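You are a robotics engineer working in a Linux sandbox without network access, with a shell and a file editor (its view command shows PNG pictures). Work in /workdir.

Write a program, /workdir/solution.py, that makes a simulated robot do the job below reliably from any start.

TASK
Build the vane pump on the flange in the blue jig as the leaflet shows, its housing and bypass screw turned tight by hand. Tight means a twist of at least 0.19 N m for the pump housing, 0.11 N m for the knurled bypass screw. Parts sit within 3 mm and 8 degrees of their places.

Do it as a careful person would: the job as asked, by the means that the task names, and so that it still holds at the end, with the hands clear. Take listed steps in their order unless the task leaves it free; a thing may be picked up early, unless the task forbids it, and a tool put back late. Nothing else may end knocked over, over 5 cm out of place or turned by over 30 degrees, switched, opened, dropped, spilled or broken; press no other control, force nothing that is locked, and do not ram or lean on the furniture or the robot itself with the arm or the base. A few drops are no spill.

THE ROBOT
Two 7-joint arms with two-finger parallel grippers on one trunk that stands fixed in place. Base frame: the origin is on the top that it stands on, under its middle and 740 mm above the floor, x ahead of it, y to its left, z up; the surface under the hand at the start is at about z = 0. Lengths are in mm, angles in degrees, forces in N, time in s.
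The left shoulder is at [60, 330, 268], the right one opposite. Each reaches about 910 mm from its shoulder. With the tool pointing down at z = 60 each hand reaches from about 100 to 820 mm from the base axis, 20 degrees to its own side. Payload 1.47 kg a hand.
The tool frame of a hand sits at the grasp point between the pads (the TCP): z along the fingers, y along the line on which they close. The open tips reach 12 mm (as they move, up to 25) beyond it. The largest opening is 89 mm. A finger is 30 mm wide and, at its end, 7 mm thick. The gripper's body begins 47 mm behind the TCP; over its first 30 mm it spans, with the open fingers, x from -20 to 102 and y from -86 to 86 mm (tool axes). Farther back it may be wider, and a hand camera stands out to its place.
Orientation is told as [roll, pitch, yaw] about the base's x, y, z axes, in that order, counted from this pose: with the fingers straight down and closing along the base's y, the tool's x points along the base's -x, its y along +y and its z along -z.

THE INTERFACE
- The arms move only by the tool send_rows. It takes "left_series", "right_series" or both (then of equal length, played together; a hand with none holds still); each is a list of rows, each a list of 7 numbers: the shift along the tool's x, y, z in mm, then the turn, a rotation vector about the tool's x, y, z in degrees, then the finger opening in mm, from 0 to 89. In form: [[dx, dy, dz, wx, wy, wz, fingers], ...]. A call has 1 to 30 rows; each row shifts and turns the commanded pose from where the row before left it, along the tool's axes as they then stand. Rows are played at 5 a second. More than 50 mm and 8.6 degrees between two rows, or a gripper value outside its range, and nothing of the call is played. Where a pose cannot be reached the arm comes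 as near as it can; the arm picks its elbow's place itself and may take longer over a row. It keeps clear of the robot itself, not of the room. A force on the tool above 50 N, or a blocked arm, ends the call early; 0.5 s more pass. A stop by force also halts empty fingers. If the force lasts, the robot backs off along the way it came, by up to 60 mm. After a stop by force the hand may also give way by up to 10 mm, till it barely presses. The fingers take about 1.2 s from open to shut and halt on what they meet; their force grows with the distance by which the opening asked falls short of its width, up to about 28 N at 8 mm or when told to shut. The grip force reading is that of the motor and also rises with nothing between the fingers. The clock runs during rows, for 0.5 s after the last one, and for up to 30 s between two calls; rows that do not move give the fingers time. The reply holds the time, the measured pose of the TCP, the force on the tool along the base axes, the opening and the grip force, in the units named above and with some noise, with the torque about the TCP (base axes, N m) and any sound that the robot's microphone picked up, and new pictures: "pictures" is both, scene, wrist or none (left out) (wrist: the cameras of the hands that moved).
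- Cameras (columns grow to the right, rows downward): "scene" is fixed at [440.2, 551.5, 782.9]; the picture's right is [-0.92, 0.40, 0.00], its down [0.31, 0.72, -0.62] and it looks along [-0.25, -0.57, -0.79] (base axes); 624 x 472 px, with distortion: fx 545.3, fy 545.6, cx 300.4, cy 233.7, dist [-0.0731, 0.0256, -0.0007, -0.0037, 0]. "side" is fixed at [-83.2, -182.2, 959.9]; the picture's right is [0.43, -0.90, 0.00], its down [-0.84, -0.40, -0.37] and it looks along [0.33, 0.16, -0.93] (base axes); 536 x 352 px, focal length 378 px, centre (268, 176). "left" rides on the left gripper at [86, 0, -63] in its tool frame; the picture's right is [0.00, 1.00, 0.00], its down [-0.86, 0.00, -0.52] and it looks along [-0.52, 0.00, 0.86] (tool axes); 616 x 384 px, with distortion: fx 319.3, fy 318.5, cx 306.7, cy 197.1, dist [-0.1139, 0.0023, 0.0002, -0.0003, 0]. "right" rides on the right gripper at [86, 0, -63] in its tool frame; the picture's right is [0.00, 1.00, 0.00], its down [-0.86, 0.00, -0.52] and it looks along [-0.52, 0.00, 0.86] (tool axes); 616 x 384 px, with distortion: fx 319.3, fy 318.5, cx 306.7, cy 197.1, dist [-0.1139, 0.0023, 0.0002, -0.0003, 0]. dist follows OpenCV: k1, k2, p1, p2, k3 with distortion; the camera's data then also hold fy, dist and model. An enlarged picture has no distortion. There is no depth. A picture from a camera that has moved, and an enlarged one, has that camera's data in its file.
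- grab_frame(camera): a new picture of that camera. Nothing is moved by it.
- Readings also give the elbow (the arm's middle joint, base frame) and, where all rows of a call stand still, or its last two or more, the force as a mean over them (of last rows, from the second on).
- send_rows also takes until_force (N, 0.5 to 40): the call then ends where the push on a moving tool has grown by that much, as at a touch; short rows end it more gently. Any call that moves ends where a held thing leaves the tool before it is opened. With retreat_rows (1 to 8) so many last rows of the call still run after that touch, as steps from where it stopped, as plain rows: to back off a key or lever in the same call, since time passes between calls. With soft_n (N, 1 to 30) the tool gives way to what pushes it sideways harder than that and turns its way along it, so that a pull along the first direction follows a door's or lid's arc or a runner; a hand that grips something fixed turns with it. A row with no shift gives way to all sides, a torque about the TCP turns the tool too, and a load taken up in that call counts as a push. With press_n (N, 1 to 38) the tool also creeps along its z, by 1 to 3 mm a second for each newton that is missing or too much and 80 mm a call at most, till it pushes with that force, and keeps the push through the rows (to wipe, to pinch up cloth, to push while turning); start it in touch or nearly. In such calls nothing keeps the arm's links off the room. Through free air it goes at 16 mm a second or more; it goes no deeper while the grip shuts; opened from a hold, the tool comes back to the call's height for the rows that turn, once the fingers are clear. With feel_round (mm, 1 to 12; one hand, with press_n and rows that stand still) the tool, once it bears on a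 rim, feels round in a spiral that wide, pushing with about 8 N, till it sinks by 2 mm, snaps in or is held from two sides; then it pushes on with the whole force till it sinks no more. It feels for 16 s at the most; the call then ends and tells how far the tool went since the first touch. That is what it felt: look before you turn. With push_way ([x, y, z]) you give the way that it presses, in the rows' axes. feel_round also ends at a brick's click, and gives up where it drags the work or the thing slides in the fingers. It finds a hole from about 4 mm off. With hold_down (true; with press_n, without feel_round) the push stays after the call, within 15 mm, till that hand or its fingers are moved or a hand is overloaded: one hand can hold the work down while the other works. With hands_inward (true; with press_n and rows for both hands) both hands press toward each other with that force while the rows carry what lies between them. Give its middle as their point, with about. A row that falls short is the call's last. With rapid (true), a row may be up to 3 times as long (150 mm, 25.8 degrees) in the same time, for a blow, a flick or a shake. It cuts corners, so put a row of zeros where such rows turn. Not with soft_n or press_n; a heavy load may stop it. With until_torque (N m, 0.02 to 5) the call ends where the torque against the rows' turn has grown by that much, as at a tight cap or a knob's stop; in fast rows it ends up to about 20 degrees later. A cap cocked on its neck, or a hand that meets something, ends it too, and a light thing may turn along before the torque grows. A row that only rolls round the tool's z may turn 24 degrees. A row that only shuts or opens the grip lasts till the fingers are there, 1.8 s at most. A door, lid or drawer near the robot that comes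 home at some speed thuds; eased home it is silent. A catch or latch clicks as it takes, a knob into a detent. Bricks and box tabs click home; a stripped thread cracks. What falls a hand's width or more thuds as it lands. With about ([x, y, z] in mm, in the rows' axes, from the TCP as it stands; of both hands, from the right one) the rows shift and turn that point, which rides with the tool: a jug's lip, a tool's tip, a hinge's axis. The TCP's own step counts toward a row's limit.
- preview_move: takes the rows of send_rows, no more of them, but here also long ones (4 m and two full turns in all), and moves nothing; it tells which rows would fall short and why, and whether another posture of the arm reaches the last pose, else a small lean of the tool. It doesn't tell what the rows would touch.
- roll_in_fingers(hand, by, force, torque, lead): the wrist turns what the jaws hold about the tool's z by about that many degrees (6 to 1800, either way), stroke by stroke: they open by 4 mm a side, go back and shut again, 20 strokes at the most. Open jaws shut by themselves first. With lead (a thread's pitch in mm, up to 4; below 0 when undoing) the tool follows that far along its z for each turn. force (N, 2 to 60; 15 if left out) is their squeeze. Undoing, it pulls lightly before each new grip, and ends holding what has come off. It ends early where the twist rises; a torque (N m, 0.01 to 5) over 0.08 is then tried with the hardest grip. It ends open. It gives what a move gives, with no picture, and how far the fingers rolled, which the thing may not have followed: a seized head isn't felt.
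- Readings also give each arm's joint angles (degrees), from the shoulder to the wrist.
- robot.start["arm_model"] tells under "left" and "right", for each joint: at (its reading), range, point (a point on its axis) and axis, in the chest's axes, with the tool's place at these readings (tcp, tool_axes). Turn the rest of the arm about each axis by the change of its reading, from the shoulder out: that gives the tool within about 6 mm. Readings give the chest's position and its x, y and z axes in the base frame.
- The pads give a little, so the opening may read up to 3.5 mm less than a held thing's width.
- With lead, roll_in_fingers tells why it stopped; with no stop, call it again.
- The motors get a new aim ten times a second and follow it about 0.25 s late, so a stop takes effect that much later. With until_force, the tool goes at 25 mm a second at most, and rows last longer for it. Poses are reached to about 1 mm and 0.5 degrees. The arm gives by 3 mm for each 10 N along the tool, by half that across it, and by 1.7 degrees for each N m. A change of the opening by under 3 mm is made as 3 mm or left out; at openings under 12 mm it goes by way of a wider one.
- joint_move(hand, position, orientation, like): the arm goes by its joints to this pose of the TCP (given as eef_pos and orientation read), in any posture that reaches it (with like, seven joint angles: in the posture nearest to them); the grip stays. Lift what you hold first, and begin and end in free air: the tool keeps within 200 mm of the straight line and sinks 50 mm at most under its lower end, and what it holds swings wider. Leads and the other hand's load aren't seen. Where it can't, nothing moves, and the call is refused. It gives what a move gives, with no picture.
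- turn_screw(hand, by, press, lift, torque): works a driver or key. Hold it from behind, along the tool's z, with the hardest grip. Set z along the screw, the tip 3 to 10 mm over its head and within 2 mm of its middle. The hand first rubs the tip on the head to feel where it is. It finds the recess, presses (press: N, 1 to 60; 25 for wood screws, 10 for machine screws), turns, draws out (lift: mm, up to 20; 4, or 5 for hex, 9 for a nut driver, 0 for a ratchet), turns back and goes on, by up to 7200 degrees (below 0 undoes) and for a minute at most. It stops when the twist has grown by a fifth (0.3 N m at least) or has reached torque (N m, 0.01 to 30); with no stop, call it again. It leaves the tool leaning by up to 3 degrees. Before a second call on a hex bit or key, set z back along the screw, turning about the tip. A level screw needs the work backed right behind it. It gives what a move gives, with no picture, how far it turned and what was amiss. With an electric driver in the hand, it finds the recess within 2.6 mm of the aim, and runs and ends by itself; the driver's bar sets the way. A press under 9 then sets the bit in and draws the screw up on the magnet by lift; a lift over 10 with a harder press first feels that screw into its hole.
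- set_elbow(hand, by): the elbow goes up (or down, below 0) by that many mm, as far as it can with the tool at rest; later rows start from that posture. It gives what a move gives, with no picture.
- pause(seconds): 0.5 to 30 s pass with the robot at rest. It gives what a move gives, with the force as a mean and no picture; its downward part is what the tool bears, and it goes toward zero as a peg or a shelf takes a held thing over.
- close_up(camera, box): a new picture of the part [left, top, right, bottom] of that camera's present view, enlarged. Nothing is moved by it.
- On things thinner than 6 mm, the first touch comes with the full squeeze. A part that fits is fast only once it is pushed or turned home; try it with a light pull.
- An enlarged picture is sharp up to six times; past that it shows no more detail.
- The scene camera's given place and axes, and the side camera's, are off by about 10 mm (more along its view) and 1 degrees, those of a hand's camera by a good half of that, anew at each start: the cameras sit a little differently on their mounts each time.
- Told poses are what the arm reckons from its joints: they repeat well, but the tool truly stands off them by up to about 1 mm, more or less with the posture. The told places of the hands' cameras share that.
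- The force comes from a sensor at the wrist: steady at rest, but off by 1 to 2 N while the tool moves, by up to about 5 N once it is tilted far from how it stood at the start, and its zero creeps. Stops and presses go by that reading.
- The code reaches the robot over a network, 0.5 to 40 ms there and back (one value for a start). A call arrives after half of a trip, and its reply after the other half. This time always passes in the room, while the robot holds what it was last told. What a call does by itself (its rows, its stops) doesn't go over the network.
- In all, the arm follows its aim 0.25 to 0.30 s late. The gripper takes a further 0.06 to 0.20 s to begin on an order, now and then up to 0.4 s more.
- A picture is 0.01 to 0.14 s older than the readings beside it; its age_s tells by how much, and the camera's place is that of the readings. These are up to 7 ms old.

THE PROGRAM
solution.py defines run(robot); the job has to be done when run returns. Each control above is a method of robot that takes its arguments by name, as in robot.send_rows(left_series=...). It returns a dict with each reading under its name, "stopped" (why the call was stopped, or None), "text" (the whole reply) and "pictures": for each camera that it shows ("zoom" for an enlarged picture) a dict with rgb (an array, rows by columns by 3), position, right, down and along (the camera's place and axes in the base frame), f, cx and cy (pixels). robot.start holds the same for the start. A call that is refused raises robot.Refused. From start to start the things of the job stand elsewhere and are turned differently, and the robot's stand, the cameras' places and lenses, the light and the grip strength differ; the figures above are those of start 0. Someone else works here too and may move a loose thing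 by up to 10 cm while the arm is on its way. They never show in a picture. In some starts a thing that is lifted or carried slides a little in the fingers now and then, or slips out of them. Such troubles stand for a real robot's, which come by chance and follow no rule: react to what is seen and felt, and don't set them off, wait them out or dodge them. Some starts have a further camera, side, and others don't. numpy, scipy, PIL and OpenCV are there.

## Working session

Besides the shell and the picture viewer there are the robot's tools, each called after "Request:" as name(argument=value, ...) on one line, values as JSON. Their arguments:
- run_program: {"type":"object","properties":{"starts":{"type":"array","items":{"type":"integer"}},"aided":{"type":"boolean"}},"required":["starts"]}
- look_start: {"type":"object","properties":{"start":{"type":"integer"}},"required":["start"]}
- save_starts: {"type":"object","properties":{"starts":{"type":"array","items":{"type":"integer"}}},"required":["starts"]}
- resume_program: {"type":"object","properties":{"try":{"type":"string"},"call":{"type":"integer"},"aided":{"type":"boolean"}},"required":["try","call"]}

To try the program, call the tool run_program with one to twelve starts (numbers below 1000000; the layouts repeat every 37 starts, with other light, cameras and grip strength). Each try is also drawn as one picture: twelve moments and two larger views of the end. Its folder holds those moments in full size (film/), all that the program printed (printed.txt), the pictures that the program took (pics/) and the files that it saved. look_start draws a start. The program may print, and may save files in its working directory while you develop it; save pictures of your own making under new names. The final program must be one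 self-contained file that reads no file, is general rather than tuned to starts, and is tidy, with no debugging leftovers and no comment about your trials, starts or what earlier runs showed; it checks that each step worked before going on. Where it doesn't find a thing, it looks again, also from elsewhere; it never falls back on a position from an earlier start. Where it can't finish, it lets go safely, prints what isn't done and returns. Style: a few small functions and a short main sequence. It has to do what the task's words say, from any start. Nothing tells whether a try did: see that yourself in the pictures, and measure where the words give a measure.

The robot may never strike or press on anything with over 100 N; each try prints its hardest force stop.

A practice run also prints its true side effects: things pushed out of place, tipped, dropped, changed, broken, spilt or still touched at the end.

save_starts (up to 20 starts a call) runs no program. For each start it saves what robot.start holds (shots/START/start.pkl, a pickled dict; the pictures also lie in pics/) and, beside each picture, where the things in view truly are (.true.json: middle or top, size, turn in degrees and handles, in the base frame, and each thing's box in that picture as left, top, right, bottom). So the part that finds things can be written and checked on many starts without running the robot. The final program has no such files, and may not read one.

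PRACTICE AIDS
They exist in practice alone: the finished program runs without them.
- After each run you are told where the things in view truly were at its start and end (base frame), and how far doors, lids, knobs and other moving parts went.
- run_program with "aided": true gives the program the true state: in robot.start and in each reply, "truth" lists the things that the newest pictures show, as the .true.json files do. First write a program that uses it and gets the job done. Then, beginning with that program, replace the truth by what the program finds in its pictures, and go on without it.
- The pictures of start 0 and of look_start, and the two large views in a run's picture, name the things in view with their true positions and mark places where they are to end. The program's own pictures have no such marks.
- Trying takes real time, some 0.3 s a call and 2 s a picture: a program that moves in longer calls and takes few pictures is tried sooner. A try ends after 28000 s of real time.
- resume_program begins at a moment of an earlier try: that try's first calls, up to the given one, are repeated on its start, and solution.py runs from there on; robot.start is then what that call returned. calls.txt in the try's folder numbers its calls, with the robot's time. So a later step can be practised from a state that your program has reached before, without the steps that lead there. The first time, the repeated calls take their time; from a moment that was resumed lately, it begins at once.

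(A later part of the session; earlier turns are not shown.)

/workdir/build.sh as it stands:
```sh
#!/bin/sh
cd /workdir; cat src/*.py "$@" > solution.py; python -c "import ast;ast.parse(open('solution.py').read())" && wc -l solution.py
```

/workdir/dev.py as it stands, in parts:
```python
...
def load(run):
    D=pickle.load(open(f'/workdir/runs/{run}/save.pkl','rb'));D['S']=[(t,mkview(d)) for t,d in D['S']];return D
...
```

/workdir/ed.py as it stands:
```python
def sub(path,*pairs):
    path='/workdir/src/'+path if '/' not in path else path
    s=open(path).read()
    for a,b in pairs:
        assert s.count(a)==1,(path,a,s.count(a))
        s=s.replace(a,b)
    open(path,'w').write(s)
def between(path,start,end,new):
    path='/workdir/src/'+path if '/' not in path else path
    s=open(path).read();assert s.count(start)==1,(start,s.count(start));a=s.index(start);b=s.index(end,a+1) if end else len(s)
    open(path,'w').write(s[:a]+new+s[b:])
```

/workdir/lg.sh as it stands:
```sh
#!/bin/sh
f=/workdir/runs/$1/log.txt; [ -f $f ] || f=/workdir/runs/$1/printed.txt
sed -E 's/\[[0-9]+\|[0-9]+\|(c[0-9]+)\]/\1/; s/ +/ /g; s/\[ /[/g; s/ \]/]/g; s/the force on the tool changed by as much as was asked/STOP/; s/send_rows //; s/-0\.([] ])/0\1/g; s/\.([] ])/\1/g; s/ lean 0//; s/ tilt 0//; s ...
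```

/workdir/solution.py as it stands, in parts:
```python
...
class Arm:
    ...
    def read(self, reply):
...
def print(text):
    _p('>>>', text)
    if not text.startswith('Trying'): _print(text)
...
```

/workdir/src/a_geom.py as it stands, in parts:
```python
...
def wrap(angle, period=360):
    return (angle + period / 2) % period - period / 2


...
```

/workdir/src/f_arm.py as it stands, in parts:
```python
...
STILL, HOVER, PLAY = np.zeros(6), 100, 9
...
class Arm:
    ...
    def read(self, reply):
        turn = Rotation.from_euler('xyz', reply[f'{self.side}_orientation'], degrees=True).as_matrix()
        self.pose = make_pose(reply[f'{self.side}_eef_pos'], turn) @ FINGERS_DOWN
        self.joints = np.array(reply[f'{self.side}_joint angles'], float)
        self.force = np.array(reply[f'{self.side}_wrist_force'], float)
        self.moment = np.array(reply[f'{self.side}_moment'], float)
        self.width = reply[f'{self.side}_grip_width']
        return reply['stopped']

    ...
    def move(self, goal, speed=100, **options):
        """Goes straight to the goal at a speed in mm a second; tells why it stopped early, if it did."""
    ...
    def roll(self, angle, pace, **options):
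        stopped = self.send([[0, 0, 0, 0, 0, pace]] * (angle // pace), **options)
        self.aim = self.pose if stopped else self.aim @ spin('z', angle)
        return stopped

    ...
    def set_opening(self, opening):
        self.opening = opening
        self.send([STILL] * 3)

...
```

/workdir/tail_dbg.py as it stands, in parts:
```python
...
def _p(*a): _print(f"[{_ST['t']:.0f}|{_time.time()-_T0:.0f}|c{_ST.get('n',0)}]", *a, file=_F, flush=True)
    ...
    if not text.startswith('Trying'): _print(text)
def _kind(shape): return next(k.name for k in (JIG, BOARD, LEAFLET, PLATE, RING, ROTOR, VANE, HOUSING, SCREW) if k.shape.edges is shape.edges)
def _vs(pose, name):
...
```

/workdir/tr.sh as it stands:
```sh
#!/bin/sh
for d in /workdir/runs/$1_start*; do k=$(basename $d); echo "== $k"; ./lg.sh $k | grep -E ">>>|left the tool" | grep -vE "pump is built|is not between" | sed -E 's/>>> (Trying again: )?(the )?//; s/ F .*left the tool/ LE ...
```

```bash
cd /workdir && cat src/g_find.py src/h_stock.py
```

```text
# ---------------------------------------------------------------- finding things

SURVEY = [(540, 110, 0, 45), (370, 130, 0, 0), (90, 130, -130, 15), (200, 470, 90, 10), (390, 420, 0, 5)]
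FAINT, SURE, VERY_SURE = 0.28, 0.35, 0.45


def survey(arm, attempt):
    """Wide pictures of the arm's half of the bench, from other places at each attempt."""
    views, sign = [], SIDES[arm.side]
    offset = np.random.default_rng(attempt).uniform(-70, 70, 3) * min(attempt, 1)
    for x, y, yaw, slant in np.add(SURVEY, [*offset, 0]):
        if any(arm.try_travel(viewing_pose((x, sign * y, 0), height, sign * yaw + turn, slant))
               for turn in (0, 90, -90) for height in (380, 440)):
            views.append(arm.picture())
    return views


def look_around(arm, point, radius, distances):
    """Close pictures of a place, one at about each distance, each from another side."""
    views, sides = [], []
    inward = heading(arm.foot - point[:2])
    target = point + arc(radius / 2, 0, pitch=radius)[:, :3]
    standpoints = [(farther, inward + turn, slant) for farther in (0, 70) for slant in (33, 12)
                   for turn in (-45, 45, 135, -135, 90, -90, 0)]
    for farther, yaw, slant in standpoints:
        if len(views) == len(distances):
            break
        pose = viewing_pose(point, distances[len(views)] + farther, yaw, slant)
        eye = (pose @ CAMERA_MOUNT)[:3, 3]
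        tall = [solid for solid in arm.bench.cover() if solid.pose[2, 3] + solid.half[2] > point[2] + 20]
        if (all(unit(eye - point) @ side < 0.9 for side in sides) and in_plain_sight(target, eye, tall).mean() > 0.7
                and arm.try_travel(pose)):
            views.append(arm.close_up(point, radius))
            sides.append(unit(eye - point))
    return views


def plan_view(views, cover, z, cell):
    """The bench from above, sharp at the height z: a grid of points with their edges and tints."""
    x, y = np.meshgrid(np.arange(-150, 760, cell), np.arange(-800, 800, cell))
    points = np.dstack([x, y, z + 0 * x])
    field, tints, weights = np.zeros(x.shape, complex), np.zeros(points.shape), np.full(x.shape, 0.01)
    for view in views:
        rows, columns = np.nonzero(view.shows(points[::8, ::8]))
        part = np.s_[8 * rows.min():8 * rows.max(), 8 * columns.min():8 * columns.max()]
        weight = view.sample(view.clear_of(cover), points[part]) * unit(view.pose[:3, 3] - points[part])[..., 2] ** 6
        field[part] += weight * edge_field(view.sample(view.tones, points[part]))
        tints[part] += weight[..., None] * view.sample(view.tints(), points[part])
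        weights[part] += weight
    return points, field / weights, tints / weights[..., None]


def outline_scores(field, outline, cell):
    """How well the outline agrees with the field's edges at each place."""
    half = int(abs(outline[:, :2]).max() / cell) + 4
    stencil = np.zeros((2 * half + 1, 2 * half + 1), np.complex64)
    np.add.at(stencil, tuple(np.rint(half - outline[:, 1::-1] / cell).astype(int).T),
              -(outline[:, 3:5] @ [1, -1j]) ** 2 / len(outline))
    return signal.fftconvolve(np.complex64(field), ndimage.gaussian_filter(stencil, 0.5), 'same').real


def tint_scores(tints, tint):
    """How like the tint each place is. A mirroring thing has none, but is darker than any blend of mat and board."""
    if tint is MIRROR:
        return (tints @ [2, -2.5, 0]).clip(0, 1)
    return np.exp(-(((tints - tint) / [0.17, 0.33, 0.17]) ** 2).sum(-1))


def scan(views, cover, kind, area, floors=(0, BOARD_TOP), before=None):
    """Spots in the area where a thing of this kind may lie, by its outline and its tint: scores and poses, the best first.

    With views and their cover from before, a spot counts the more, the more it has changed since.
    """
    cell, spots = 3 if kind.width > 100 else 1.5, []
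    yaws = np.arange(0, 360 / (1 if kind is SCREW else kind.turns), max(500 / kind.width, 45 - 20 * cell))
    for floor in floors:
        points, field, tints = plan_view(views, cover, floor + kind.outline[0, 2], cell)
        scores = np.array([outline_scores(field, place_edges(spin('z', yaw), kind.outline), cell) for yaw in yaws])
        alike = tint_scores(tints, kind.tint)
        within, around = [ndimage.uniform_filter(alike, int(size * kind.width / cell)) for size in (0.85, 2)]
        busy = ndimage.gaussian_filter(abs(field), 6) - abs(ndimage.gaussian_filter(field, 6))
        merit = scores.max(0) + 0.6 * (within - around) + busy * (kind.width < 100)
        if before:
            _, _, earlier = plan_view(*before, floor + kind.outline[0, 2], cell)
            change = np.where(earlier.any(-1), norm((tints - earlier) * [4, 2, 4], axis=-1).clip(max=1), 0.5)
            merit *= 0.3 + ndimage.uniform_filter(change, int(0.7 * kind.width / cell))
        peaks = (merit == ndimage.maximum_filter(merit, 15)) & (merit > 0.2) & (gap_at(points, [area]) < 0)
        for peak in zip(*np.nonzero(peaks)):
            spots.append((merit[peak], shift(*points[peak][:2], floor) @ spin('z', yaws[scores[:, *peak].argmax()])))
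    distinct = []
    for merit, spot in sorted(spots, key=lambda found: -found[0])[:150]:
        if all(norm((spot - other)[:2, 3]) > max(0.7 * kind.width, 20) for _, other in distinct):
            distinct.append((merit, spot))
    return distinct


def search_roughly(kind, spot, tilt, views, cover):
    """The best pose of a round part near the spot and tilted about so much, by the edges that its turn leaves alike."""
    edges = kind.shape.edges
    blank = kind.shape._replace(edges=edges[abs((edges[:, :2] * edges[:, 3:5]).sum(1)) < 0.1])
    fits = []
    for floor, rise, slant in [(0, 2, 0), (BOARD_TOP, 2, 0)] * (tilt % 90 == 0) + [(max(spot[2, 3] - 4, 5), 10, 25)]:
        for yaw in range(0, 360 if tilt % 180 else 1, 45):
            start = shift(*spot[:2, 3], floor) @ spin('z', heading(spot[:3, 0]) + yaw) @ kind.tilted(tilt)
            frame = start @ shift(z=kind.height * (0.5 if tilt else 0.8)) @ spin('x', -tilt)
            score, pose = search(blank, start, frame, views, (28, 28, rise, slant, slant, min(tilt, 30)), cover)
            fits.append((score - slant / 500, pose))
    return best_fit(fits)[1]


def recognise(kind, spot, views, cover):
    """Looks for a round part near the spot, however it is tilted; gives its likeness and its pose."""
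    fits = []
    for tilt in [0, 90, 30, 60] + [180] * (kind in (HOUSING, SCREW)):
        for start in search_roughly(kind, spot, tilt, views, cover) @ spin('z', np.arange(0, 360 / kind.turns, 30)):
            for spread in ((1, 1, 0, 0, 0, 20), (5, 5, 9, 15, 15, 20)):
                score, pose = search(kind.shape, start, start @ shift(z=kind.height / 2), views, spread, cover)
                fits.append((score - spread[3] / 300, pose))
        if best_fit(fits)[0] > VERY_SURE:
            break
    return best_fit(fits)


def recognise_vane(spot, views, cover):
    """Looks for a vane near the spot, however it leans, by how much dark it covers; gives its likeness and its pose."""
    def pose_at(steps, roll):
        x, y, z, tilt, _, yaw = steps.T
        return spot @ shift(x, y, z + 3) @ spin('z', yaw) @ spin('x', tilt) @ spin('z', roll) @ shift(z=-VANE.height / 2)

    def fit(roll):
        def score(steps, _):
            dark, whole = dark_areas(VANE.shape, pose_at(steps, roll), views, cover)
            return 2 * dark - whole

        rough = pose_at(breed(score, np.array([25, 25, 16, 150, 0, 180]), np.geomspace(5, 0.6, 12)), roll)
        return search(VANE.shape, rough, rough @ shift(z=VANE.height / 2), views, (1.5, 1.5, 2, 6, 6, 6), cover)

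    return best_fit([fit(0), fit(90)])


def calibrate(arm, spot):
    """Finds the jig near the spot and, from views of it, how the arm's camera truly sits; gives the jig's pose."""
    views = look_around(arm, (spot @ shift(JIG_MIDDLE, 0, 40))[:3, 3], 95, [280, 180] * 3)
    guesses = spot @ shift(JIG_MIDDLE) @ spin('z', [0, 180]) @ shift(-JIG_MIDDLE)
    fits = [[search(JIG.shape, guess, guess, [view], (16, 16, 16, 0, 0, 4)) for view in views] for guess in guesses]
    guess, fits = max(zip(guesses, fits), key=lambda pair: sum(score for score, _ in pair[1]))
    sights = [(view, pose) for view, (score, pose) in zip(views, fits) if score > SURE]
    check(len(sights) >= 3, 'the jig is not to be seen')

    def seeming(view, values):
        return view.pose @ inv(view.told @ from_step(values[:6])) @ guess @ from_step(values[6:])

    values = np.zeros(12)
    for reach in (40, 10, 2, 1, 0.7, 0.5):
        misses = [(view, match_edges(JIG.shape, pose if reach > 1 else seeming(view, values), view, min(reach, 1)))
                  for view, pose in sights]
        values = robust_fit(lambda trial: np.concatenate([miss(seeming(view, trial)) for view, miss in misses]),
                            values, (5, 5, 10, 0.6, 0.6, 0.6, 10, 10, 0.02, 0.02, 0.02, 3), reach)
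    arm.camera_error = from_step(values[:6])
    return guess @ from_step(values[6:] * [1, 1, 0, 0, 0, 1])


def find_mat(views, bench):
    """The room over the bench's green mat, less its rim."""
    points, _, tints = plan_view(views, bench.cover(), 0, 3)
    green = ndimage.binary_erosion(tints.any(-1) & (abs(tints) < [0.1, 0.4, 0.1]).all(-1), iterations=8)
    check(green.any(), 'the bench is not to be seen')
    middle, size, angle = cv2.minAreaRect(np.float32(points[green][:, :2]))
    return block(shift(*middle) @ spin('z', angle), *size, -100, 300)


def find_leaflet(views, bench):
    """It stands beyond the jig and faces the robot."""
    beyond = block(shift(*bench.first(JIG).pose[:2, 3] + [300, 0]), 300, 500, -100, 300)
    spots = [spot for _, spot in scan(views, bench.cover(), LEAFLET, beyond, [0]) if abs(heading(spot[:3, 0])) < 40]
    score, pose = best_fit([search(LEAFLET.shape._replace(solids=[]), spot, spot, views, (8, 8, 0, 0, 0, 2))
                            for spot in spots[:3]])
    return [Thing(LEAFLET, pose)] if score > FAINT else []


def find_boards(views, bench):
    """The two kitting boards, the rack along a side of one, and the dark vanes in its pockets."""
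    boards = [refine(BOARD.shape, spot, spot, views, (3, 3, 0.01, 0.01, 0.01, 2), bench.cover(), reach=4)
              for _, spot in scan(views, bench.cover(), BOARD, bench.mat, [0])[:2]]
    darkest = [cv2.erode(view.tints()[..., 1], np.ones((5, 5))) for view in views]

    def pocket_brightness(rack):
        tops = (rack @ POCKETS @ shift(z=18))[None, :, :3, 3]
        return np.sort(np.min([view.sample(image, tops)[0] * view.sample(view.clear_of(bench.cover()), tops)[0]
                               for view, image in zip(views, darkest)], 0))[-2:].sum()

    check(boards, 'the kitting boards are not to be seen')
    rack = min((board @ spin('z', turn) for board in boards for turn in range(0, 360, 90)), key=pocket_brightness)
    return [Thing(BOARD, board) for board in boards] + [Thing(RACK, rack)] + [Thing(VANE, pose) for pose in rack @ POCKETS]


def find_bins(views, bench):
    """Blue things other than the jig are bins, to be left alone with all that is in them."""
    points, _, tints = plan_view(views, bench.cover() + bench.first(JIG).solids(), 30, 3)
    labels, _ = ndimage.label(ndimage.binary_dilation(ndimage.binary_opening(tints[..., 2] > 0.25), iterations=4))
    corners = [(points[patch][0, 0, :2], points[patch][-1, -1, :2]) for patch in ndimage.find_objects(labels)]
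    return [block(shift(*(low + high) / 2), *(high - low), 0, 65) for low, high in corners if min(high - low) > 60]


def close_views(arms, point, radius, distance):
    views = []
    for arm in sorted(arms, key=lambda arm: arm.effort(point)):
        views += look_around(arm, point, radius, [distance] * (2 - len(views)))
    return views


def free_end_up(vane, bench):
    """A vane's ends are alike: the one with more room round it counts as its top."""
    return max(vane, vane @ END_FOR_END, key=lambda pose: gap_at((shift(z=25) @ pose @ shift(z=30))[:3, 3], bench.solids()))


def inspect(arms, kind, spot):
    """Looks closely at a spot; if the part is there, notes it as the next of its kind to be taken."""
    bench = arms[0].bench
    spot = make_pose([*spot[:2, 3], bench.floor_under(spot[:3, 3], kind.width / 4)], spot[:3, :3])
    views = close_views(arms, (spot @ shift(z=kind.height / 3))[:3, 3], kind.radius + 20, 210)
    cover = solids_near(bench.cover(), spot[:3, 3], 150)
    if kind is VANE and views:
        for view in views:
            view.dark *= view.clear_of([solid for thing in bench.loose(VANE) + bench.loose(PLATE) for solid in thing.solids()])
        score, pose = recognise_vane(spot, views, cover)
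        pose = free_end_up(pose, bench)
    else:
        score, pose = recognise(kind, spot, views, cover)
    found = score > SURE and not bench.part_at(Thing(kind, pose).middle())
    if found:
        bench.things.insert(0, Thing(kind, pose))
    return found


def likely_spots(bench, views, kind, strayed):
    """Where to look for a part; only one that has strayed since the first sight may lie on the jig or the leaflet."""
    if strayed:
        return scan(views, bench.cover(), kind, bench.mat, before=bench.first_sight)
    fixtures = [solid for thing in bench.things if thing.kind in (JIG, LEAFLET) for solid in thing.solids()]
    return scan(views, bench.cover() + fixtures, kind, bench.mat)


def find_parts(arms, kind, spots, count=1):
    """Inspects the first spots until so many parts of the kind are found; tells whether they were."""
    for spot in [spot for merit, spot in spots if merit > 0.35][:6]:
        if count and inspect(arms, kind, spot):
            count -= 1
    return not count


def find_again(arms, thing):
    """Looks for a part under the place where it was last, then round about, then all over the bench."""
    bench, last = arms[0].bench, shift(*thing.middle()[:2])

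    def found_in(views):
        spots = likely_spots(bench, views, thing.kind, strayed=True)
        return find_parts(arms, thing.kind, sorted(spots, key=lambda spot: norm((spot[1] - last)[:2, 3]) / 400 - spot[0]))

    bench.forget(thing)
    if not (inspect(arms, thing.kind, last) or found_in(close_views(arms, last[:3, 3], 200, 320))):
        found_in([view for arm in arms for view in survey(arm, 0)])


def next_part(arms, kind, attempt):
    """A loose part of the kind; if none is known, the whole bench is searched."""
    bench = arms[0].bench
    if not bench.loose(kind):
        views = [view for arm in arms for view in survey(arm, attempt + 1)]
        find_parts(arms, kind, likely_spots(bench, views, kind, strayed=attempt % 2))
    check(bench.loose(kind), f'no {kind.name} is to be seen')
    return bench.loose(kind)[0]


def get_bearings(arms):
    """Surveys the bench, calibrates the hands' cameras on the jig and finds everything else."""
    bench = arms[0].bench
    for attempt in range(4):
        try:
            bench.things = []
            pictures = [(arm, view) for arm in arms for view in survey(arm, attempt)]
            views = [view for _, view in pictures]
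            bench.mat = find_mat(views, bench)
            _, spot = best_fit(scan(views, bench.cover(), JIG, bench.mat, [0]))
            check(spot is not None, 'the jig is not to be seen')
            bench.things = [Thing(JIG, spot, fitted=True)]
            for arm in arms[::-1]:
                bench.first(JIG).pose = calibrate(arm, bench.first(JIG).pose)
            for arm, view in pictures:
                view.pose = view.told @ arm.camera_error
            bench.things += find_leaflet(views, bench)
            check(bench.loose(LEAFLET) or attempt > 1, 'the leaflet is not to be seen')
            bench.things += find_boards(views, bench)
            bench.bins = find_bins(views, bench)
            for kind, count in ((HOUSING, 1), (PLATE, 2), (RING, 1), (ROTOR, 1), (SCREW, 1)):
                find_parts(arms, kind, likely_spots(bench, views, kind, strayed=False), count)
            bench.first_sight = views, bench.cover()
            return
        except Trouble as trouble:
            print(f'Looking again: {trouble}')
    raise Trouble('the jig and the kitting boards were not found')
```

```bash
cd /workdir && python p1.py && grep -n "wrap(" src/*.py; cat > unused.py <<'EOF'
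import ast,re,sys
s=open('solution.py').read(); t=ast.parse(s)
names=set()
for n in ast.walk(t):
    if isinstance(n,(ast.FunctionDef,ast.ClassDef)): names.add(n.name)
    if isinstance(n,ast.Name) and isinstance(n.ctx,ast.Store): names.add(n.id)
    if isinstance(n,ast.Attribute) and isinstance(n.ctx,ast.Store): names.add(n.attr)
    if isinstance(n,ast.alias): names.add((n.asname or n.name))
    if isinstance(n,ast.arg): names.add(n.arg)
used={n.id for n in ast.walk(t) if isinstance(n,ast.Name) and isinstance(n.ctx,ast.Load)}|{n.attr for n in ast.walk(t) if isinstance(n,ast.Attribute) and isinstance(n.ctx,ast.Load)}
print('unused',sorted(names-used))
import builtins
print('undefined',sorted({n.id for n in ast.walk(t) if isinstance(n,ast.Name) and isinstance(n.ctx,ast.Load)}-names-set(dir(builtins))))
for f in ast.walk(t):
    if isinstance(f,ast.FunctionDef):
        u={n.id for n in ast.walk(f) if isinstance(n,ast.Name) and isinstance(n.ctx,ast.Load)}
        d={a.arg for a in f.args.args}|{n.id for n in ast.walk(f) if isinstance(n,ast.Name) and isinstance(n.ctx,ast.Store)}
        if d-u-{'_','self'}: print(f.name,d-u-{'_','self'})
print('longest line',max(map(len,s.splitlines())))
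print(sorted([(f.end_lineno-f.lineno+1,f.name) for f in ast.walk(t) if isinstance(f,ast.FunctionDef)])[-6:])
EOF
./build.sh && python unused.py; df -h /workdir | tail -1
```

```text
src/a_geom.py:81:def wrap(angle, period=360):
1618 solution.py
unused ['_', '__init__', 'force', 'moment', 'run', 'wrap']
undefined []
longest line 128
[(20, 'calibrate'), (20, 'pick'), (21, 'tighten'), (26, 'scan'), (27, 'get_bearings'), (33, 'choose_among')]
/dev/vda        252G  5.9G   76G   8% /
```

```bash
cd /workdir && grep -c "def dab_in" src/j_job.py && cat > p2.py <<'EOF'
from ed import *
sub('a_geom.py', ('''def wrap(angle, period=360):
    return (angle + period / 2) % period - period / 2


''', ''))
sub('f_arm.py', ('''        self.force = np.array(reply[f'{self.side}_wrist_force'], float)
        self.moment = np.array(reply[f'{self.side}_moment'], float)
''', ''))
sub('/workdir/tail_dbg.py', ("def _kind(shape)", "def wrap(angle, period=360): return (angle + period / 2) % period - period / 2\ndef _kind(shape)"))
EOF
python p2.py; grep -n "\.force\|\.moment" src/*.py tail_*.py; ./build.sh && python unused.py && ./build.sh tail_dbg.py && mkdir -p bak/src_10 && cp src/* bak/src_10/
```

```text
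1
tail_mech.py:23:        print(A.move(G(T),until_force=6));A.set_opening(max(K.width-10,0));print('grip',A.width,A.force,step_between(A.aim,A.pose))
tail_mech.py:25:        A.move(shift(z=130)@A.aim);print('lifted',A.width,A.force)
tail_mech.py:36:            st=A.move(shift(z=z)@goal,speed=10,until_force=20);print(round(z,1),step_between(goal,A.pose),A.force,A.moment,st)
tail_mech2.py:24:        print(A.move(G(T),until_force=6));A.set_opening(max(K.width-10,0));print('grip',A.width,A.force,step_between(A.aim,A.pose))
tail_mech2.py:26:        A.move(shift(z=130)@A.aim);print('lifted',A.width,A.force)
tail_mech2.py:37:            st=A.move(shift(z=z)@goal,speed=10,until_force=20);print(round(z,1),step_between(goal,A.pose),A.force,A.moment,st)
tail_screw.py:35:        if A.force[2]>6 or st: break
1612 solution.py
unused ['_', '__init__', 'run']
undefined []
longest line 128
[(20, 'calibrate'), (20, 'pick'), (21, 'tighten'), (26, 'scan'), (27, 'get_bearings'), (33, 'choose_among')]
1693 solution.py
```

Request:
run_program(starts=[125,133,134,111,112,113,114,115], aided=false)

```text
start 125: the program ran to its end; ended at 975 s after 466 calls; force stops 0; side effects: none; picture: runs/036_start125/film.png
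truly, at the start (base frame, mm): carbon end plate middle [401.0, 235.0, 11.0], turned 75.0 degrees; slotted rotor middle [178.0, 106.0, 11.0], turned 140.0 degrees; cam ring middle [239.0, 292.0, 16.0], turned -21.0 degrees; carbon vane middle [239.0, -127.0, 19.0], turned -17.0 degrees; carbon vane middle [228.0, -165.0, 19.0], turned -17.0 degrees; carbon vane middle [216.0, -204.0, 19.0], turned -17.0 degrees; carbon vane middle [205.0, -242.0, 19.0], turned -17.0 degrees; carbon end plate middle [412.0, -3.0, 5.0], turned -24.0 degrees; pump housing middle [414.0, -136.0, 38.0], turned 166.0 degrees; knurled bypass screw middle [356.0, -249.0, 20.0], turned -175.0 degrees; kitting board middle [273.0, -200.0, 12.0], turned -107.0 degrees; leaflet middle [598.0, 119.0, 133.0], turned -91.0 degrees; kitting board middle [345.0, 323.0, 4.0], turned -74.0 degrees; brass elbow middle [591.0, -426.0, 12.0], turned -83.0 degrees; brass elbow middle [640.0, -426.0, 12.0], turned 167.0 degrees; brass elbow middle [591.0, -475.0, 12.0], turned 178.0 degrees
truly, at the end (base frame, mm): carbon end plate middle [300.0, 80.0, 80.0], turned -90.0 degrees; slotted rotor middle [300.0, 80.0, 64.0], turned -43.0 degrees; cam ring middle [300.0, 80.0, 64.0], turned -90.0 degrees; carbon vane middle [310.0, 70.0, 64.0], turned -45.0 degrees; carbon vane middle [309.0, 90.0, 64.0], turned 46.0 degrees; carbon vane middle [290.0, 70.0, 64.0], turned 46.0 degrees; carbon vane middle [290.0, 89.0, 64.0], turned 136.0 degrees; carbon end plate middle [300.0, 79.0, 49.0], turned -90.0 degrees; pump housing middle [300.0, 80.0, 68.0], turned 91.0 degrees; knurled bypass screw middle [300.0, 8.0, 33.0], turned 142.0 degrees
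The pump is built.

start 133: the program ran to its end; ended at 866 s after 433 calls; force stops 0; side effects: none; picture: runs/036_start133/film.png
truly, at the start (base frame, mm): carbon end plate middle [349.0, 269.0, 9.0], turned 51.0 degrees; slotted rotor middle [138.0, 38.0, 11.0], turned 169.0 degrees; cam ring middle [202.0, 519.0, 11.0], turned -103.0 degrees; carbon vane middle [113.0, -99.0, 19.0], turned 26.0 degrees; carbon vane middle [131.0, -135.0, 19.0], turned 26.0 degrees; carbon vane middle [148.0, -171.0, 19.0], turned 26.0 degrees; carbon vane middle [166.0, -207.0, 19.0], turned 26.0 degrees; carbon end plate middle [93.0, 132.0, 5.0], turned 49.0 degrees; pump housing middle [278.0, -73.0, 41.0], turned 36.0 degrees; knurled bypass screw middle [202.0, -157.0, 20.0], turned -159.0 degrees; leaflet middle [561.0, 124.0, 133.0], turned -97.0 degrees; kitting board middle [187.0, -129.0, 12.0], turned -64.0 degrees; kitting board middle [226.0, 317.0, 4.0], turned -87.0 degrees
truly, at the end (base frame, mm): carbon end plate middle [250.0, 130.0, 49.0], turned 90.0 degrees; slotted rotor middle [250.0, 130.0, 64.0], turned 134.0 degrees; cam ring middle [250.0, 130.0, 64.0], turned 90.0 degrees; carbon vane middle [259.0, 120.0, 64.0], turned -46.0 degrees; carbon vane middle [241.0, 120.0, 64.0], turned -135.0 degrees; carbon vane middle [260.0, 139.0, 64.0], turned 46.0 degrees; carbon vane middle [241.0, 140.0, 64.0], turned -46.0 degrees; carbon end plate middle [250.0, 130.0, 80.0], turned 90.0 degrees; pump housing middle [250.0, 130.0, 68.0], turned -145.0 degrees; knurled bypass screw middle [250.0, 58.0, 33.0], turned -153.0 degrees
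The pump is built.

start 134: the program ran to its end; ended at 898 s after 429 calls; force stops 0; side effects: none; picture: runs/036_start134/film.png
truly, at the start (base frame, mm): carbon end plate middle [172.0, 130.0, 5.0], turned 107.0 degrees; slotted rotor middle [92.0, 109.0, 11.0], turned -118.0 degrees; cam ring middle [397.0, 401.0, 11.0], turned 119.0 degrees; carbon vane middle [128.0, -75.0, 19.0], turned 2.0 degrees; carbon vane middle [130.0, -115.0, 19.0], turned 2.0 degrees; carbon vane middle [131.0, -155.0, 19.0], turned 2.0 degrees; carbon vane middle [132.0, -195.0, 19.0], turned 2.0 degrees; carbon end plate middle [372.0, 283.0, 13.0], turned -124.0 degrees; pump housing middle [274.0, -112.0, 42.0], turned -34.0 degrees; knurled bypass screw middle [212.0, -272.0, 12.0], turned 52.0 degrees; leaflet middle [545.0, 3.0, 133.0], turned -98.0 degrees; kitting board middle [183.0, -134.0, 12.0], turned -88.0 degrees; kitting board middle [262.0, 324.0, 4.0], turned -70.0 degrees
truly, at the end (base frame, mm): carbon end plate middle [300.0, 80.0, 80.0], turned 90.0 degrees; slotted rotor middle [300.0, 80.0, 64.0], turned 44.0 degrees; cam ring middle [300.0, 80.0, 64.0], turned -90.0 degrees; carbon vane middle [291.0, 89.0, 64.0], turned 135.0 degrees; carbon end plate middle [300.0, 80.0, 49.0], turned 90.0 degrees; pump housing middle [300.0, 80.0, 68.0], turned 92.0 degrees; knurled bypass screw middle [300.0, 8.0, 33.0], turned 109.0 degrees
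The pump is built.

start 111: the program ran to its end; ended at 964 s after 477 calls; force stops 0; side effects: none; picture: runs/036_start111/film.png
truly, at the start (base frame, mm): carbon end plate middle [250.0, 318.0, 13.0], turned 176.0 degrees; slotted rotor middle [23.0, 200.0, 11.0], turned 97.0 degrees; cam ring middle [342.0, 46.0, 11.0], turned 49.0 degrees; carbon vane middle [190.0, -184.0, 19.0], turned 7.0 degrees; carbon vane middle [195.0, -224.0, 19.0], turned 7.0 degrees; carbon vane middle [199.0, -264.0, 19.0], turned 7.0 degrees; carbon vane middle [204.0, -303.0, 19.0], turned 7.0 degrees; carbon end plate middle [127.0, 21.0, 5.0], turned -1.0 degrees; pump housing middle [346.0, -117.0, 38.0], turned -59.0 degrees; knurled bypass screw middle [277.0, -256.0, 20.0], turned -39.0 degrees; leaflet middle [513.0, -60.0, 133.0], turned -91.0 degrees; kitting board middle [250.0, -238.0, 12.0], turned -83.0 degrees; kitting board middle [250.0, 231.0, 4.0], turned -92.0 degrees; brass elbow middle [541.0, -476.0, 12.0], turned -83.0 degrees; brass elbow middle [590.0, -476.0, 12.0], turned 167.0 degrees; brass elbow middle [541.0, -525.0, 12.0], turned 178.0 degrees
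truly, at the end (base frame, mm): carbon end plate middle [250.0, 30.0, 80.0], turned -90.0 degrees; slotted rotor middle [250.0, 29.0, 64.0], turned 45.0 degrees; cam ring middle [250.0, 29.0, 64.0], turned -91.0 degrees; carbon vane middle [260.0, 40.0, 64.0], turned 45.0 degrees; carbon vane middle [240.0, 39.0, 64.0], turned 133.0 degrees; carbon vane middle [260.0, 19.0, 64.0], turned -45.0 degrees; carbon vane middle [240.0, 19.0, 64.0], turned -133.0 degrees; carbon end plate middle [250.0, 30.0, 49.0], turned 90.0 degrees; pump housing middle [250.0, 30.0, 68.0], turned -88.0 degrees; knurled bypass screw middle [250.0, -42.0, 33.0], turned -144.0 degrees
The pump is built.

start 112: the program ran to its end; ended at 828 s after 414 calls; force stops 0; side effects: none; picture: runs/036_start112/film.png
truly, at the start (base frame, mm): carbon end plate middle [415.0, 135.0, 5.0], turned 1.0 degrees; slotted rotor middle [166.0, -46.0, 11.0], turned -96.0 degrees; cam ring middle [179.0, 191.0, 19.0], turned -4.0 degrees; carbon vane middle [264.0, -273.0, 19.0], turned -4.0 degrees; carbon vane middle [261.0, -313.0, 19.0], turned -4.0 degrees; carbon vane middle [259.0, -353.0, 19.0], turned -4.0 degrees; carbon vane middle [256.0, -393.0, 19.0], turned -4.0 degrees; carbon end plate middle [301.0, 55.0, 10.0], turned -121.0 degrees; pump housing middle [423.0, -313.0, 41.0], turned -54.0 degrees; knurled bypass screw middle [316.0, -507.0, 12.0], turned -141.0 degrees; leaflet middle [599.0, -128.0, 133.0], turned -97.0 degrees; kitting board middle [227.0, 140.0, 4.0], turned -68.0 degrees
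truly, at the end (base frame, mm): carbon end plate middle [301.0, -120.0, 80.0], turned -90.0 degrees; slotted rotor middle [300.0, -120.0, 64.0], turned 137.0 degrees; cam ring middle [301.0, -120.0, 64.0], turned 90.0 degrees; carbon vane middle [290.0, -111.0, 64.0], turned -45.0 degrees; carbon vane middle [290.0, -130.0, 64.0], turned -133.0 degrees; carbon vane middle [309.0, -110.0, 64.0], turned 46.0 degrees; carbon end plate middle [300.0, -120.0, 49.0], turned 90.0 degrees; pump housing middle [300.0, -120.0, 68.0], turned 151.0 degrees; knurled bypass screw middle [300.0, -192.0, 33.0], turned -153.0 degrees
The pump is built.

start 113: the program ran to its end; ended at 925 s after 440 calls; force stops 0; side effects: none; picture: runs/036_start113/film.png
truly, at the start (base frame, mm): carbon end plate middle [426.0, 534.0, 10.0], turned -76.0 degrees; slotted rotor middle [214.0, 236.0, 11.0], turned 179.0 degrees; cam ring middle [293.0, 543.0, 19.0], turned -109.0 degrees; carbon vane middle [199.0, 12.0, 19.0], turned -31.0 degrees; carbon vane middle [179.0, -22.0, 19.0], turned -31.0 degrees; carbon vane middle [158.0, -56.0, 19.0], turned -31.0 degrees; carbon vane middle [137.0, -90.0, 19.0], turned -31.0 degrees; carbon end plate middle [415.0, 383.0, 13.0], turned -11.0 degrees; pump housing middle [413.0, 11.0, 34.0], turned 119.0 degrees; knurled bypass screw middle [443.0, -67.0, 12.0], turned -103.0 degrees; leaflet middle [579.0, 166.0, 133.0], turned -91.0 degrees; kitting board middle [340.0, 446.0, 4.0], turned -102.0 degrees; kitting board middle [214.0, -66.0, 12.0], turned -121.0 degrees
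truly, at the end (base frame, mm): carbon end plate middle [300.0, 179.0, 49.0], turned -90.0 degrees; slotted rotor middle [300.0, 180.0, 64.0], turned 134.0 degrees; cam ring middle [300.0, 180.0, 64.0], turned -90.0 degrees; carbon vane middle [291.0, 170.0, 64.0], turned 45.0 degrees; carbon vane middle [290.0, 190.0, 64.0], turned -47.0 degrees; carbon vane middle [310.0, 170.0, 64.0], turned -45.0 degrees; carbon vane middle [310.0, 189.0, 64.0], turned 44.0 degrees; carbon end plate middle [300.0, 179.0, 80.0], turned 90.0 degrees; pump housing middle [300.0, 180.0, 68.0], turned -87.0 degrees; knurled bypass screw middle [300.0, 108.0, 33.0], turned -174.0 degrees
The pump is built.

start 114: the program ran to its end; ended at 888 s after 445 calls; force stops 0; side effects: none; picture: runs/036_start114/film.png
truly, at the start (base frame, mm): carbon end plate middle [364.0, 254.0, 13.0], turned 107.0 degrees; slotted rotor middle [123.0, 181.0, 11.0], turned -155.0 degrees; cam ring middle [205.0, 11.0, 11.0], turned 176.0 degrees; carbon vane middle [234.0, -113.0, 19.0], turned -3.0 degrees; carbon vane middle [231.0, -153.0, 19.0], turned -3.0 degrees; carbon vane middle [229.0, -193.0, 19.0], turned -3.0 degrees; carbon vane middle [227.0, -233.0, 19.0], turned -3.0 degrees; carbon end plate middle [421.0, 3.0, 5.0], turned 85.0 degrees; pump housing middle [390.0, -116.0, 40.0], turned -124.0 degrees; knurled bypass screw middle [500.0, -161.0, 12.0], turned 73.0 degrees; leaflet middle [592.0, 126.0, 133.0], turned -84.0 degrees; kitting board middle [283.0, -176.0, 12.0], turned -93.0 degrees; kitting board middle [318.0, 339.0, 4.0], turned -76.0 degrees; brass elbow middle [591.0, -426.0, 12.0], turned -83.0 degrees; brass elbow middle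 [640.0, -426.0, 12.0], turned 167.0 degrees; brass elbow middle [591.0, -475.0, 12.0], turned 178.0 degrees
truly, at the end (base frame, mm): carbon end plate middle [300.0, 80.0, 80.0], turned 90.0 degrees; slotted rotor middle [300.0, 79.0, 64.0], turned -45.0 degrees; cam ring middle [300.0, 80.0, 64.0], turned -90.0 degrees; carbon vane middle [291.0, 70.0, 64.0], turned 45.0 degrees; carbon vane middle [311.0, 70.0, 64.0], turned 135.0 degrees; carbon vane middle [310.0, 90.0, 64.0], turned 44.0 degrees; carbon vane middle [291.0, 89.0, 64.0], turned 135.0 degrees; carbon end plate middle [300.0, 80.0, 49.0], turned -90.0 degrees; pump housing middle [300.0, 80.0, 68.0], turned 153.0 degrees; knurled bypass screw middle [300.0, 8.0, 33.0], turned -136.0 degrees
The pump is built.

start 115: the program ran to its end; ended at 915 s after 457 calls; force stops 0; side effects: none; picture: runs/036_start115/film.png
truly, at the start (base frame, mm): carbon end plate middle [411.0, 337.0, 5.0], turned -132.0 degrees; slotted rotor middle [211.0, 146.0, 19.0], turned 146.0 degrees; cam ring middle [64.0, 183.0, 11.0], turned 69.0 degrees; carbon vane middle [230.0, -219.0, 19.0], turned -21.0 degrees; carbon vane middle [215.0, -256.0, 19.0], turned -21.0 degrees; carbon vane middle [201.0, -293.0, 19.0], turned -21.0 degrees; carbon vane middle [186.0, -331.0, 19.0], turned -21.0 degrees; carbon end plate middle [416.0, 114.0, 9.0], turned 107.0 degrees; pump housing middle [334.0, -308.0, 42.0], turned 176.0 degrees; knurled bypass screw middle [214.0, -363.0, 20.0], turned -102.0 degrees; leaflet middle [616.0, -28.0, 133.0], turned -97.0 degrees; kitting board middle [290.0, 162.0, 4.0], turned -79.0 degrees; kitting board middle [257.0, -294.0, 12.0],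 turned -111.0 degrees
truly, at the end (base frame, mm): carbon end plate middle [300.0, -20.0, 80.0], turned 90.0 degrees; slotted rotor middle [300.0, -20.0, 64.0], turned -45.0 degrees; cam ring middle [300.0, -20.0, 64.0], turned 90.0 degrees; carbon end plate middle [300.0, -21.0, 49.0], turned -90.0 degrees; pump housing middle [300.0, -20.0, 68.0], turned -27.0 degrees; knurled bypass screw middle [300.0, -92.0, 33.0], turned 166.0 degrees
The pump is built.
```

```bash
cd /workdir && ./tr.sh 036; ls runs/036_start115 runs/036_start115/film; ls runs/036_start115/pics | wc -l; ls runs/036_start115/pics | tail -5; cat runs/036_start115/printed.txt | tail -3; tail -3 runs/036_start115/calls.txt | cut -c1-300; for d in runs/036_*; do echo $d $(grep until_torque $d/log.txt | sed -E 's/.*until_torque.: ([0-9.]+).*Mz ([^ ]+) .*/\1:\2/' | tr '\n' ' '); done
```

```text
== 036_start111
c254 [250.9 318.7 112.9] LEFT ;
== 036_start112

== 036_start113
c301 joint_move [438.2 -49.7 202.3] LEFT ;
== 036_start114

== 036_start115

== 036_start125
c164 [234.1 -169.8 144.9] LEFT ;c278 [426.2 -134.3 142.3] LEFT ;
== 036_start133

== 036_start134

runs/036_start115:
calls.txt
film
film.png
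log.txt
pics
printed.txt
save.pkl
solution.py

runs/036_start115/film:
00_0s.png
01_39s.png
02_64s.png
03_111s.png
04_149s.png
05_224s.png
06_281s.png
07_390s.png
08_489s.png
09_678s.png
10_795s.png
11_915s.png
170
415_zoom.png
422_zoom.json
422_zoom.png
506_zoom.json
506_zoom.png
The pump is built.
443 909.9 s close_up
444 912.9 s joint_move
445 915.4 s joint_move
runs/036_start111 0.28:-0.34 0.28:-0.32 0.17:-0.18 0.17:-0.17
runs/036_start112 0.28:-0.3 0.28:-0.35 0.17:-0.19 0.17:-0.16
runs/036_start113 0.28:-0.36 0.28:-0.34 0.17:-0.18 0.17:-0.1
runs/036_start114 0.28:-0.26 0.28:-0.2 0.17:-0.18 0.17:-0.13
runs/036_start115 0.28:-0.33 0.28:-0.24 0.17:-0.17 0.17:-0.14
runs/036_start125 0.28:-0.33 0.28:-0.27 0.17:-0.09 0.17:-0.17
runs/036_start133 0.28:-0.35 0.28:-0.25 0.17:-0.03 0.17:-0.16
runs/036_start134 0.28:-0.31 0.28:-0.28 0.17:-0.19 0.17:-0.13
```

```bash
cd /workdir && cat > vanes.py <<'EOF'
import sys,glob,pickle,cv2,numpy as np
ims=[]
for d in sorted(glob.glob(f'runs/{sys.argv[1]}_start*')):
    s=pickle.load(open(d+'/save.pkl','rb'))
    e=[e for e in s['log'] if e[0]=='search' and e[1]=='rotor'][-1]
    im=cv2.imdecode(s['views'][e[4][0]]['png'],1)[...,::-1]
    im=cv2.resize(im,(200,200),interpolation=cv2.INTER_AREA).copy()
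    cv2.putText(im,d.split('start')[1],(3,14),0,0.5,(0,255,255),1); ims.append(im)
while len(ims)%4: ims.append(ims[0]*0)
cv2.imwrite(f'pics/{sys.argv[2]}.png',np.vstack([np.hstack(ims[i:i+4]) for i in range(0,len(ims),4)]))
EOF
python vanes.py 036 m54
```

```text
(no output)
```

View /workdir/pics/m54.png

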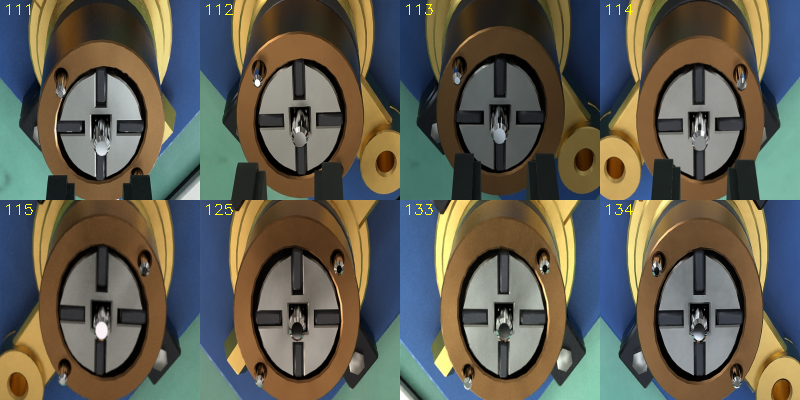

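```bash
cd /workdir && cat build.sh tail_drop.py; for k in 111 113 125; do echo == $k; ./lg.sh 036_start$k | grep -A4 "left the tool" | cut -c1-130; done
```

```text
#!/bin/sh
cd /workdir; cat src/*.py "$@" > solution.py; python -c "import ast;ast.parse(open('solution.py').read())" && wc -l solution.py

# ---- practice: let go of parts on purpose
_go, _dropped = Arm.go, {}
def _go2(self, goal):
    if self.held and not self.other.held and _ST.get('left', 5) > 0 and _ST['rng'].random() < _ST['p'] and _dropped.get(self.held.kind.name, 0) < (2 if self.held.kind is VANE else 1):
        _ST['left'] = _ST.get('left', 5) - 1; _dropped[self.held.kind.name] = _dropped.get(self.held.kind.name, 0) + 1
        way = next(self.ways_to(goal), None); share = min(_ST['rng'].uniform(0, 1.2), 1)
        if way: self.jump(self.joints + share * (way[0] - self.joints))
        _p('>>> DROP', self.held.kind.name, self.pose[:3, 3].round())
        self.set_opening(self.span + PLAY); self.check_hold()
    _go(self, goal)
Arm.go = _go2
_run2 = run
def run(robot):
    _ST['rng'] = np.random.default_rng(int(abs(robot.start['left_eef_pos'][0]) * 10)); _ST['p'] = .4
    _run2(robot)
== 111
c254 {} [250.9 318.7 112.9] F [-0.5 0.6 -0.1] Mz 0.0 yaw -48.4 w 45.6 the held thing left the tool 
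c255 >>> Trying again: the end plate is not between the fingers
c261 #49 recognise end plate 2 [250.9 318.6 8] 0.68 [250.1 324.3 13.2]
c261 GRIP end plate left slant 0 yaw -36
c264 #50 search end plate 0.69 [0.1 -0.2 0 0 0 -0.1] [250.2 324.1 13.2] 
== 113
c301 joint_move {} [438.2 -49.7 202.3] F [-2.3 0.7 0.5] Mz 0.03 yaw -21.1 w 12.0 the held thing left the tool 
c302 >>> Trying again: the bypass screw is not between the fingers
c306 #62 recognise bypass screw 2 [451 -53 0] 0.20 [485 -74.8 15] lean 148
c310 #63 scan bypass screw 2 0.80@478,-88 0.71@504,73 0.48@510,254 0.42@352,72
c317 #64 recognise bypass screw 2 [478.5 -87.5 0] 0.52 [484 -84.4 11.9] lean 90
== 125
c164 {} [234.1 -169.8 144.9] F [-0.6 -1 0.2] Mz 0.0 yaw -17.3 w 0.0 the held thing left the tool 
c165 >>> Trying again: the vane is not between the fingers
c170 #40 recognise vane 2 [226.9 -167.5 16] 0.55 [237.1 -160.6 17.4] lean 91
c170 GRIP vane right slant 90 yaw -167
c172 #41 search vane 0.58 [0.3 0.1 0 0 0 -0.7] [237.4 -160.6 17.4] lean 89 
--
c278 {} [426.2 -134.3 142.3] F [-0.5 -1.4 0] Mz -0.03 yaw -73.0 w 54.5 the held thing left the tool 
c279 >>> Trying again: the housing is not between the fingers
c284 #58 recognise housing 2 [425.1 -135 0] 0.72 [419 -137.5 38.8] lean 7
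c284 GRIP housing right slant 0 yaw -43
c286 #59 search housing 0.74 [-0.7 -0.2 0 0 0 0] [418.3 -137.6 38.8] lean 7 
```

```bash
cd /workdir && cat > tail_probe.py <<'EOF'

# ---- practice: does the thread hold?
_sd = screw_down
def screw_down(arm, thing, torque):
    start = arm.aim
    _sd(arm, thing, torque)
    def yaw():
        r = arm.robot.grab_frame(camera=arm.side)
        return [t['yaw'] for t in r.get('truth', []) if t['name'].endswith(thing.kind.name)]
    out = [yaw()]
    arm.move(start); arm.robot.pause(seconds=5); out.append(yaw())
    arm.set_opening(thing.kind.span - 10); out.append(yaw())
    for k in range(25):
        arm.roll(1, 1)
        mz = arm.robot.pause(seconds=0.5)[f'{arm.side}_moment'][2]
        out.append(mz)
        if abs(mz) > torque * 0.72: break
    out.append(yaw())
    arm.set_opening(thing.kind.span + PLAY); out.append(yaw())
    _p('PROBE', thing.kind.name, out)
EOF
./build.sh tail_dbg.py tail_drop.py tail_probe.py
```

```text
1729 solution.py
```

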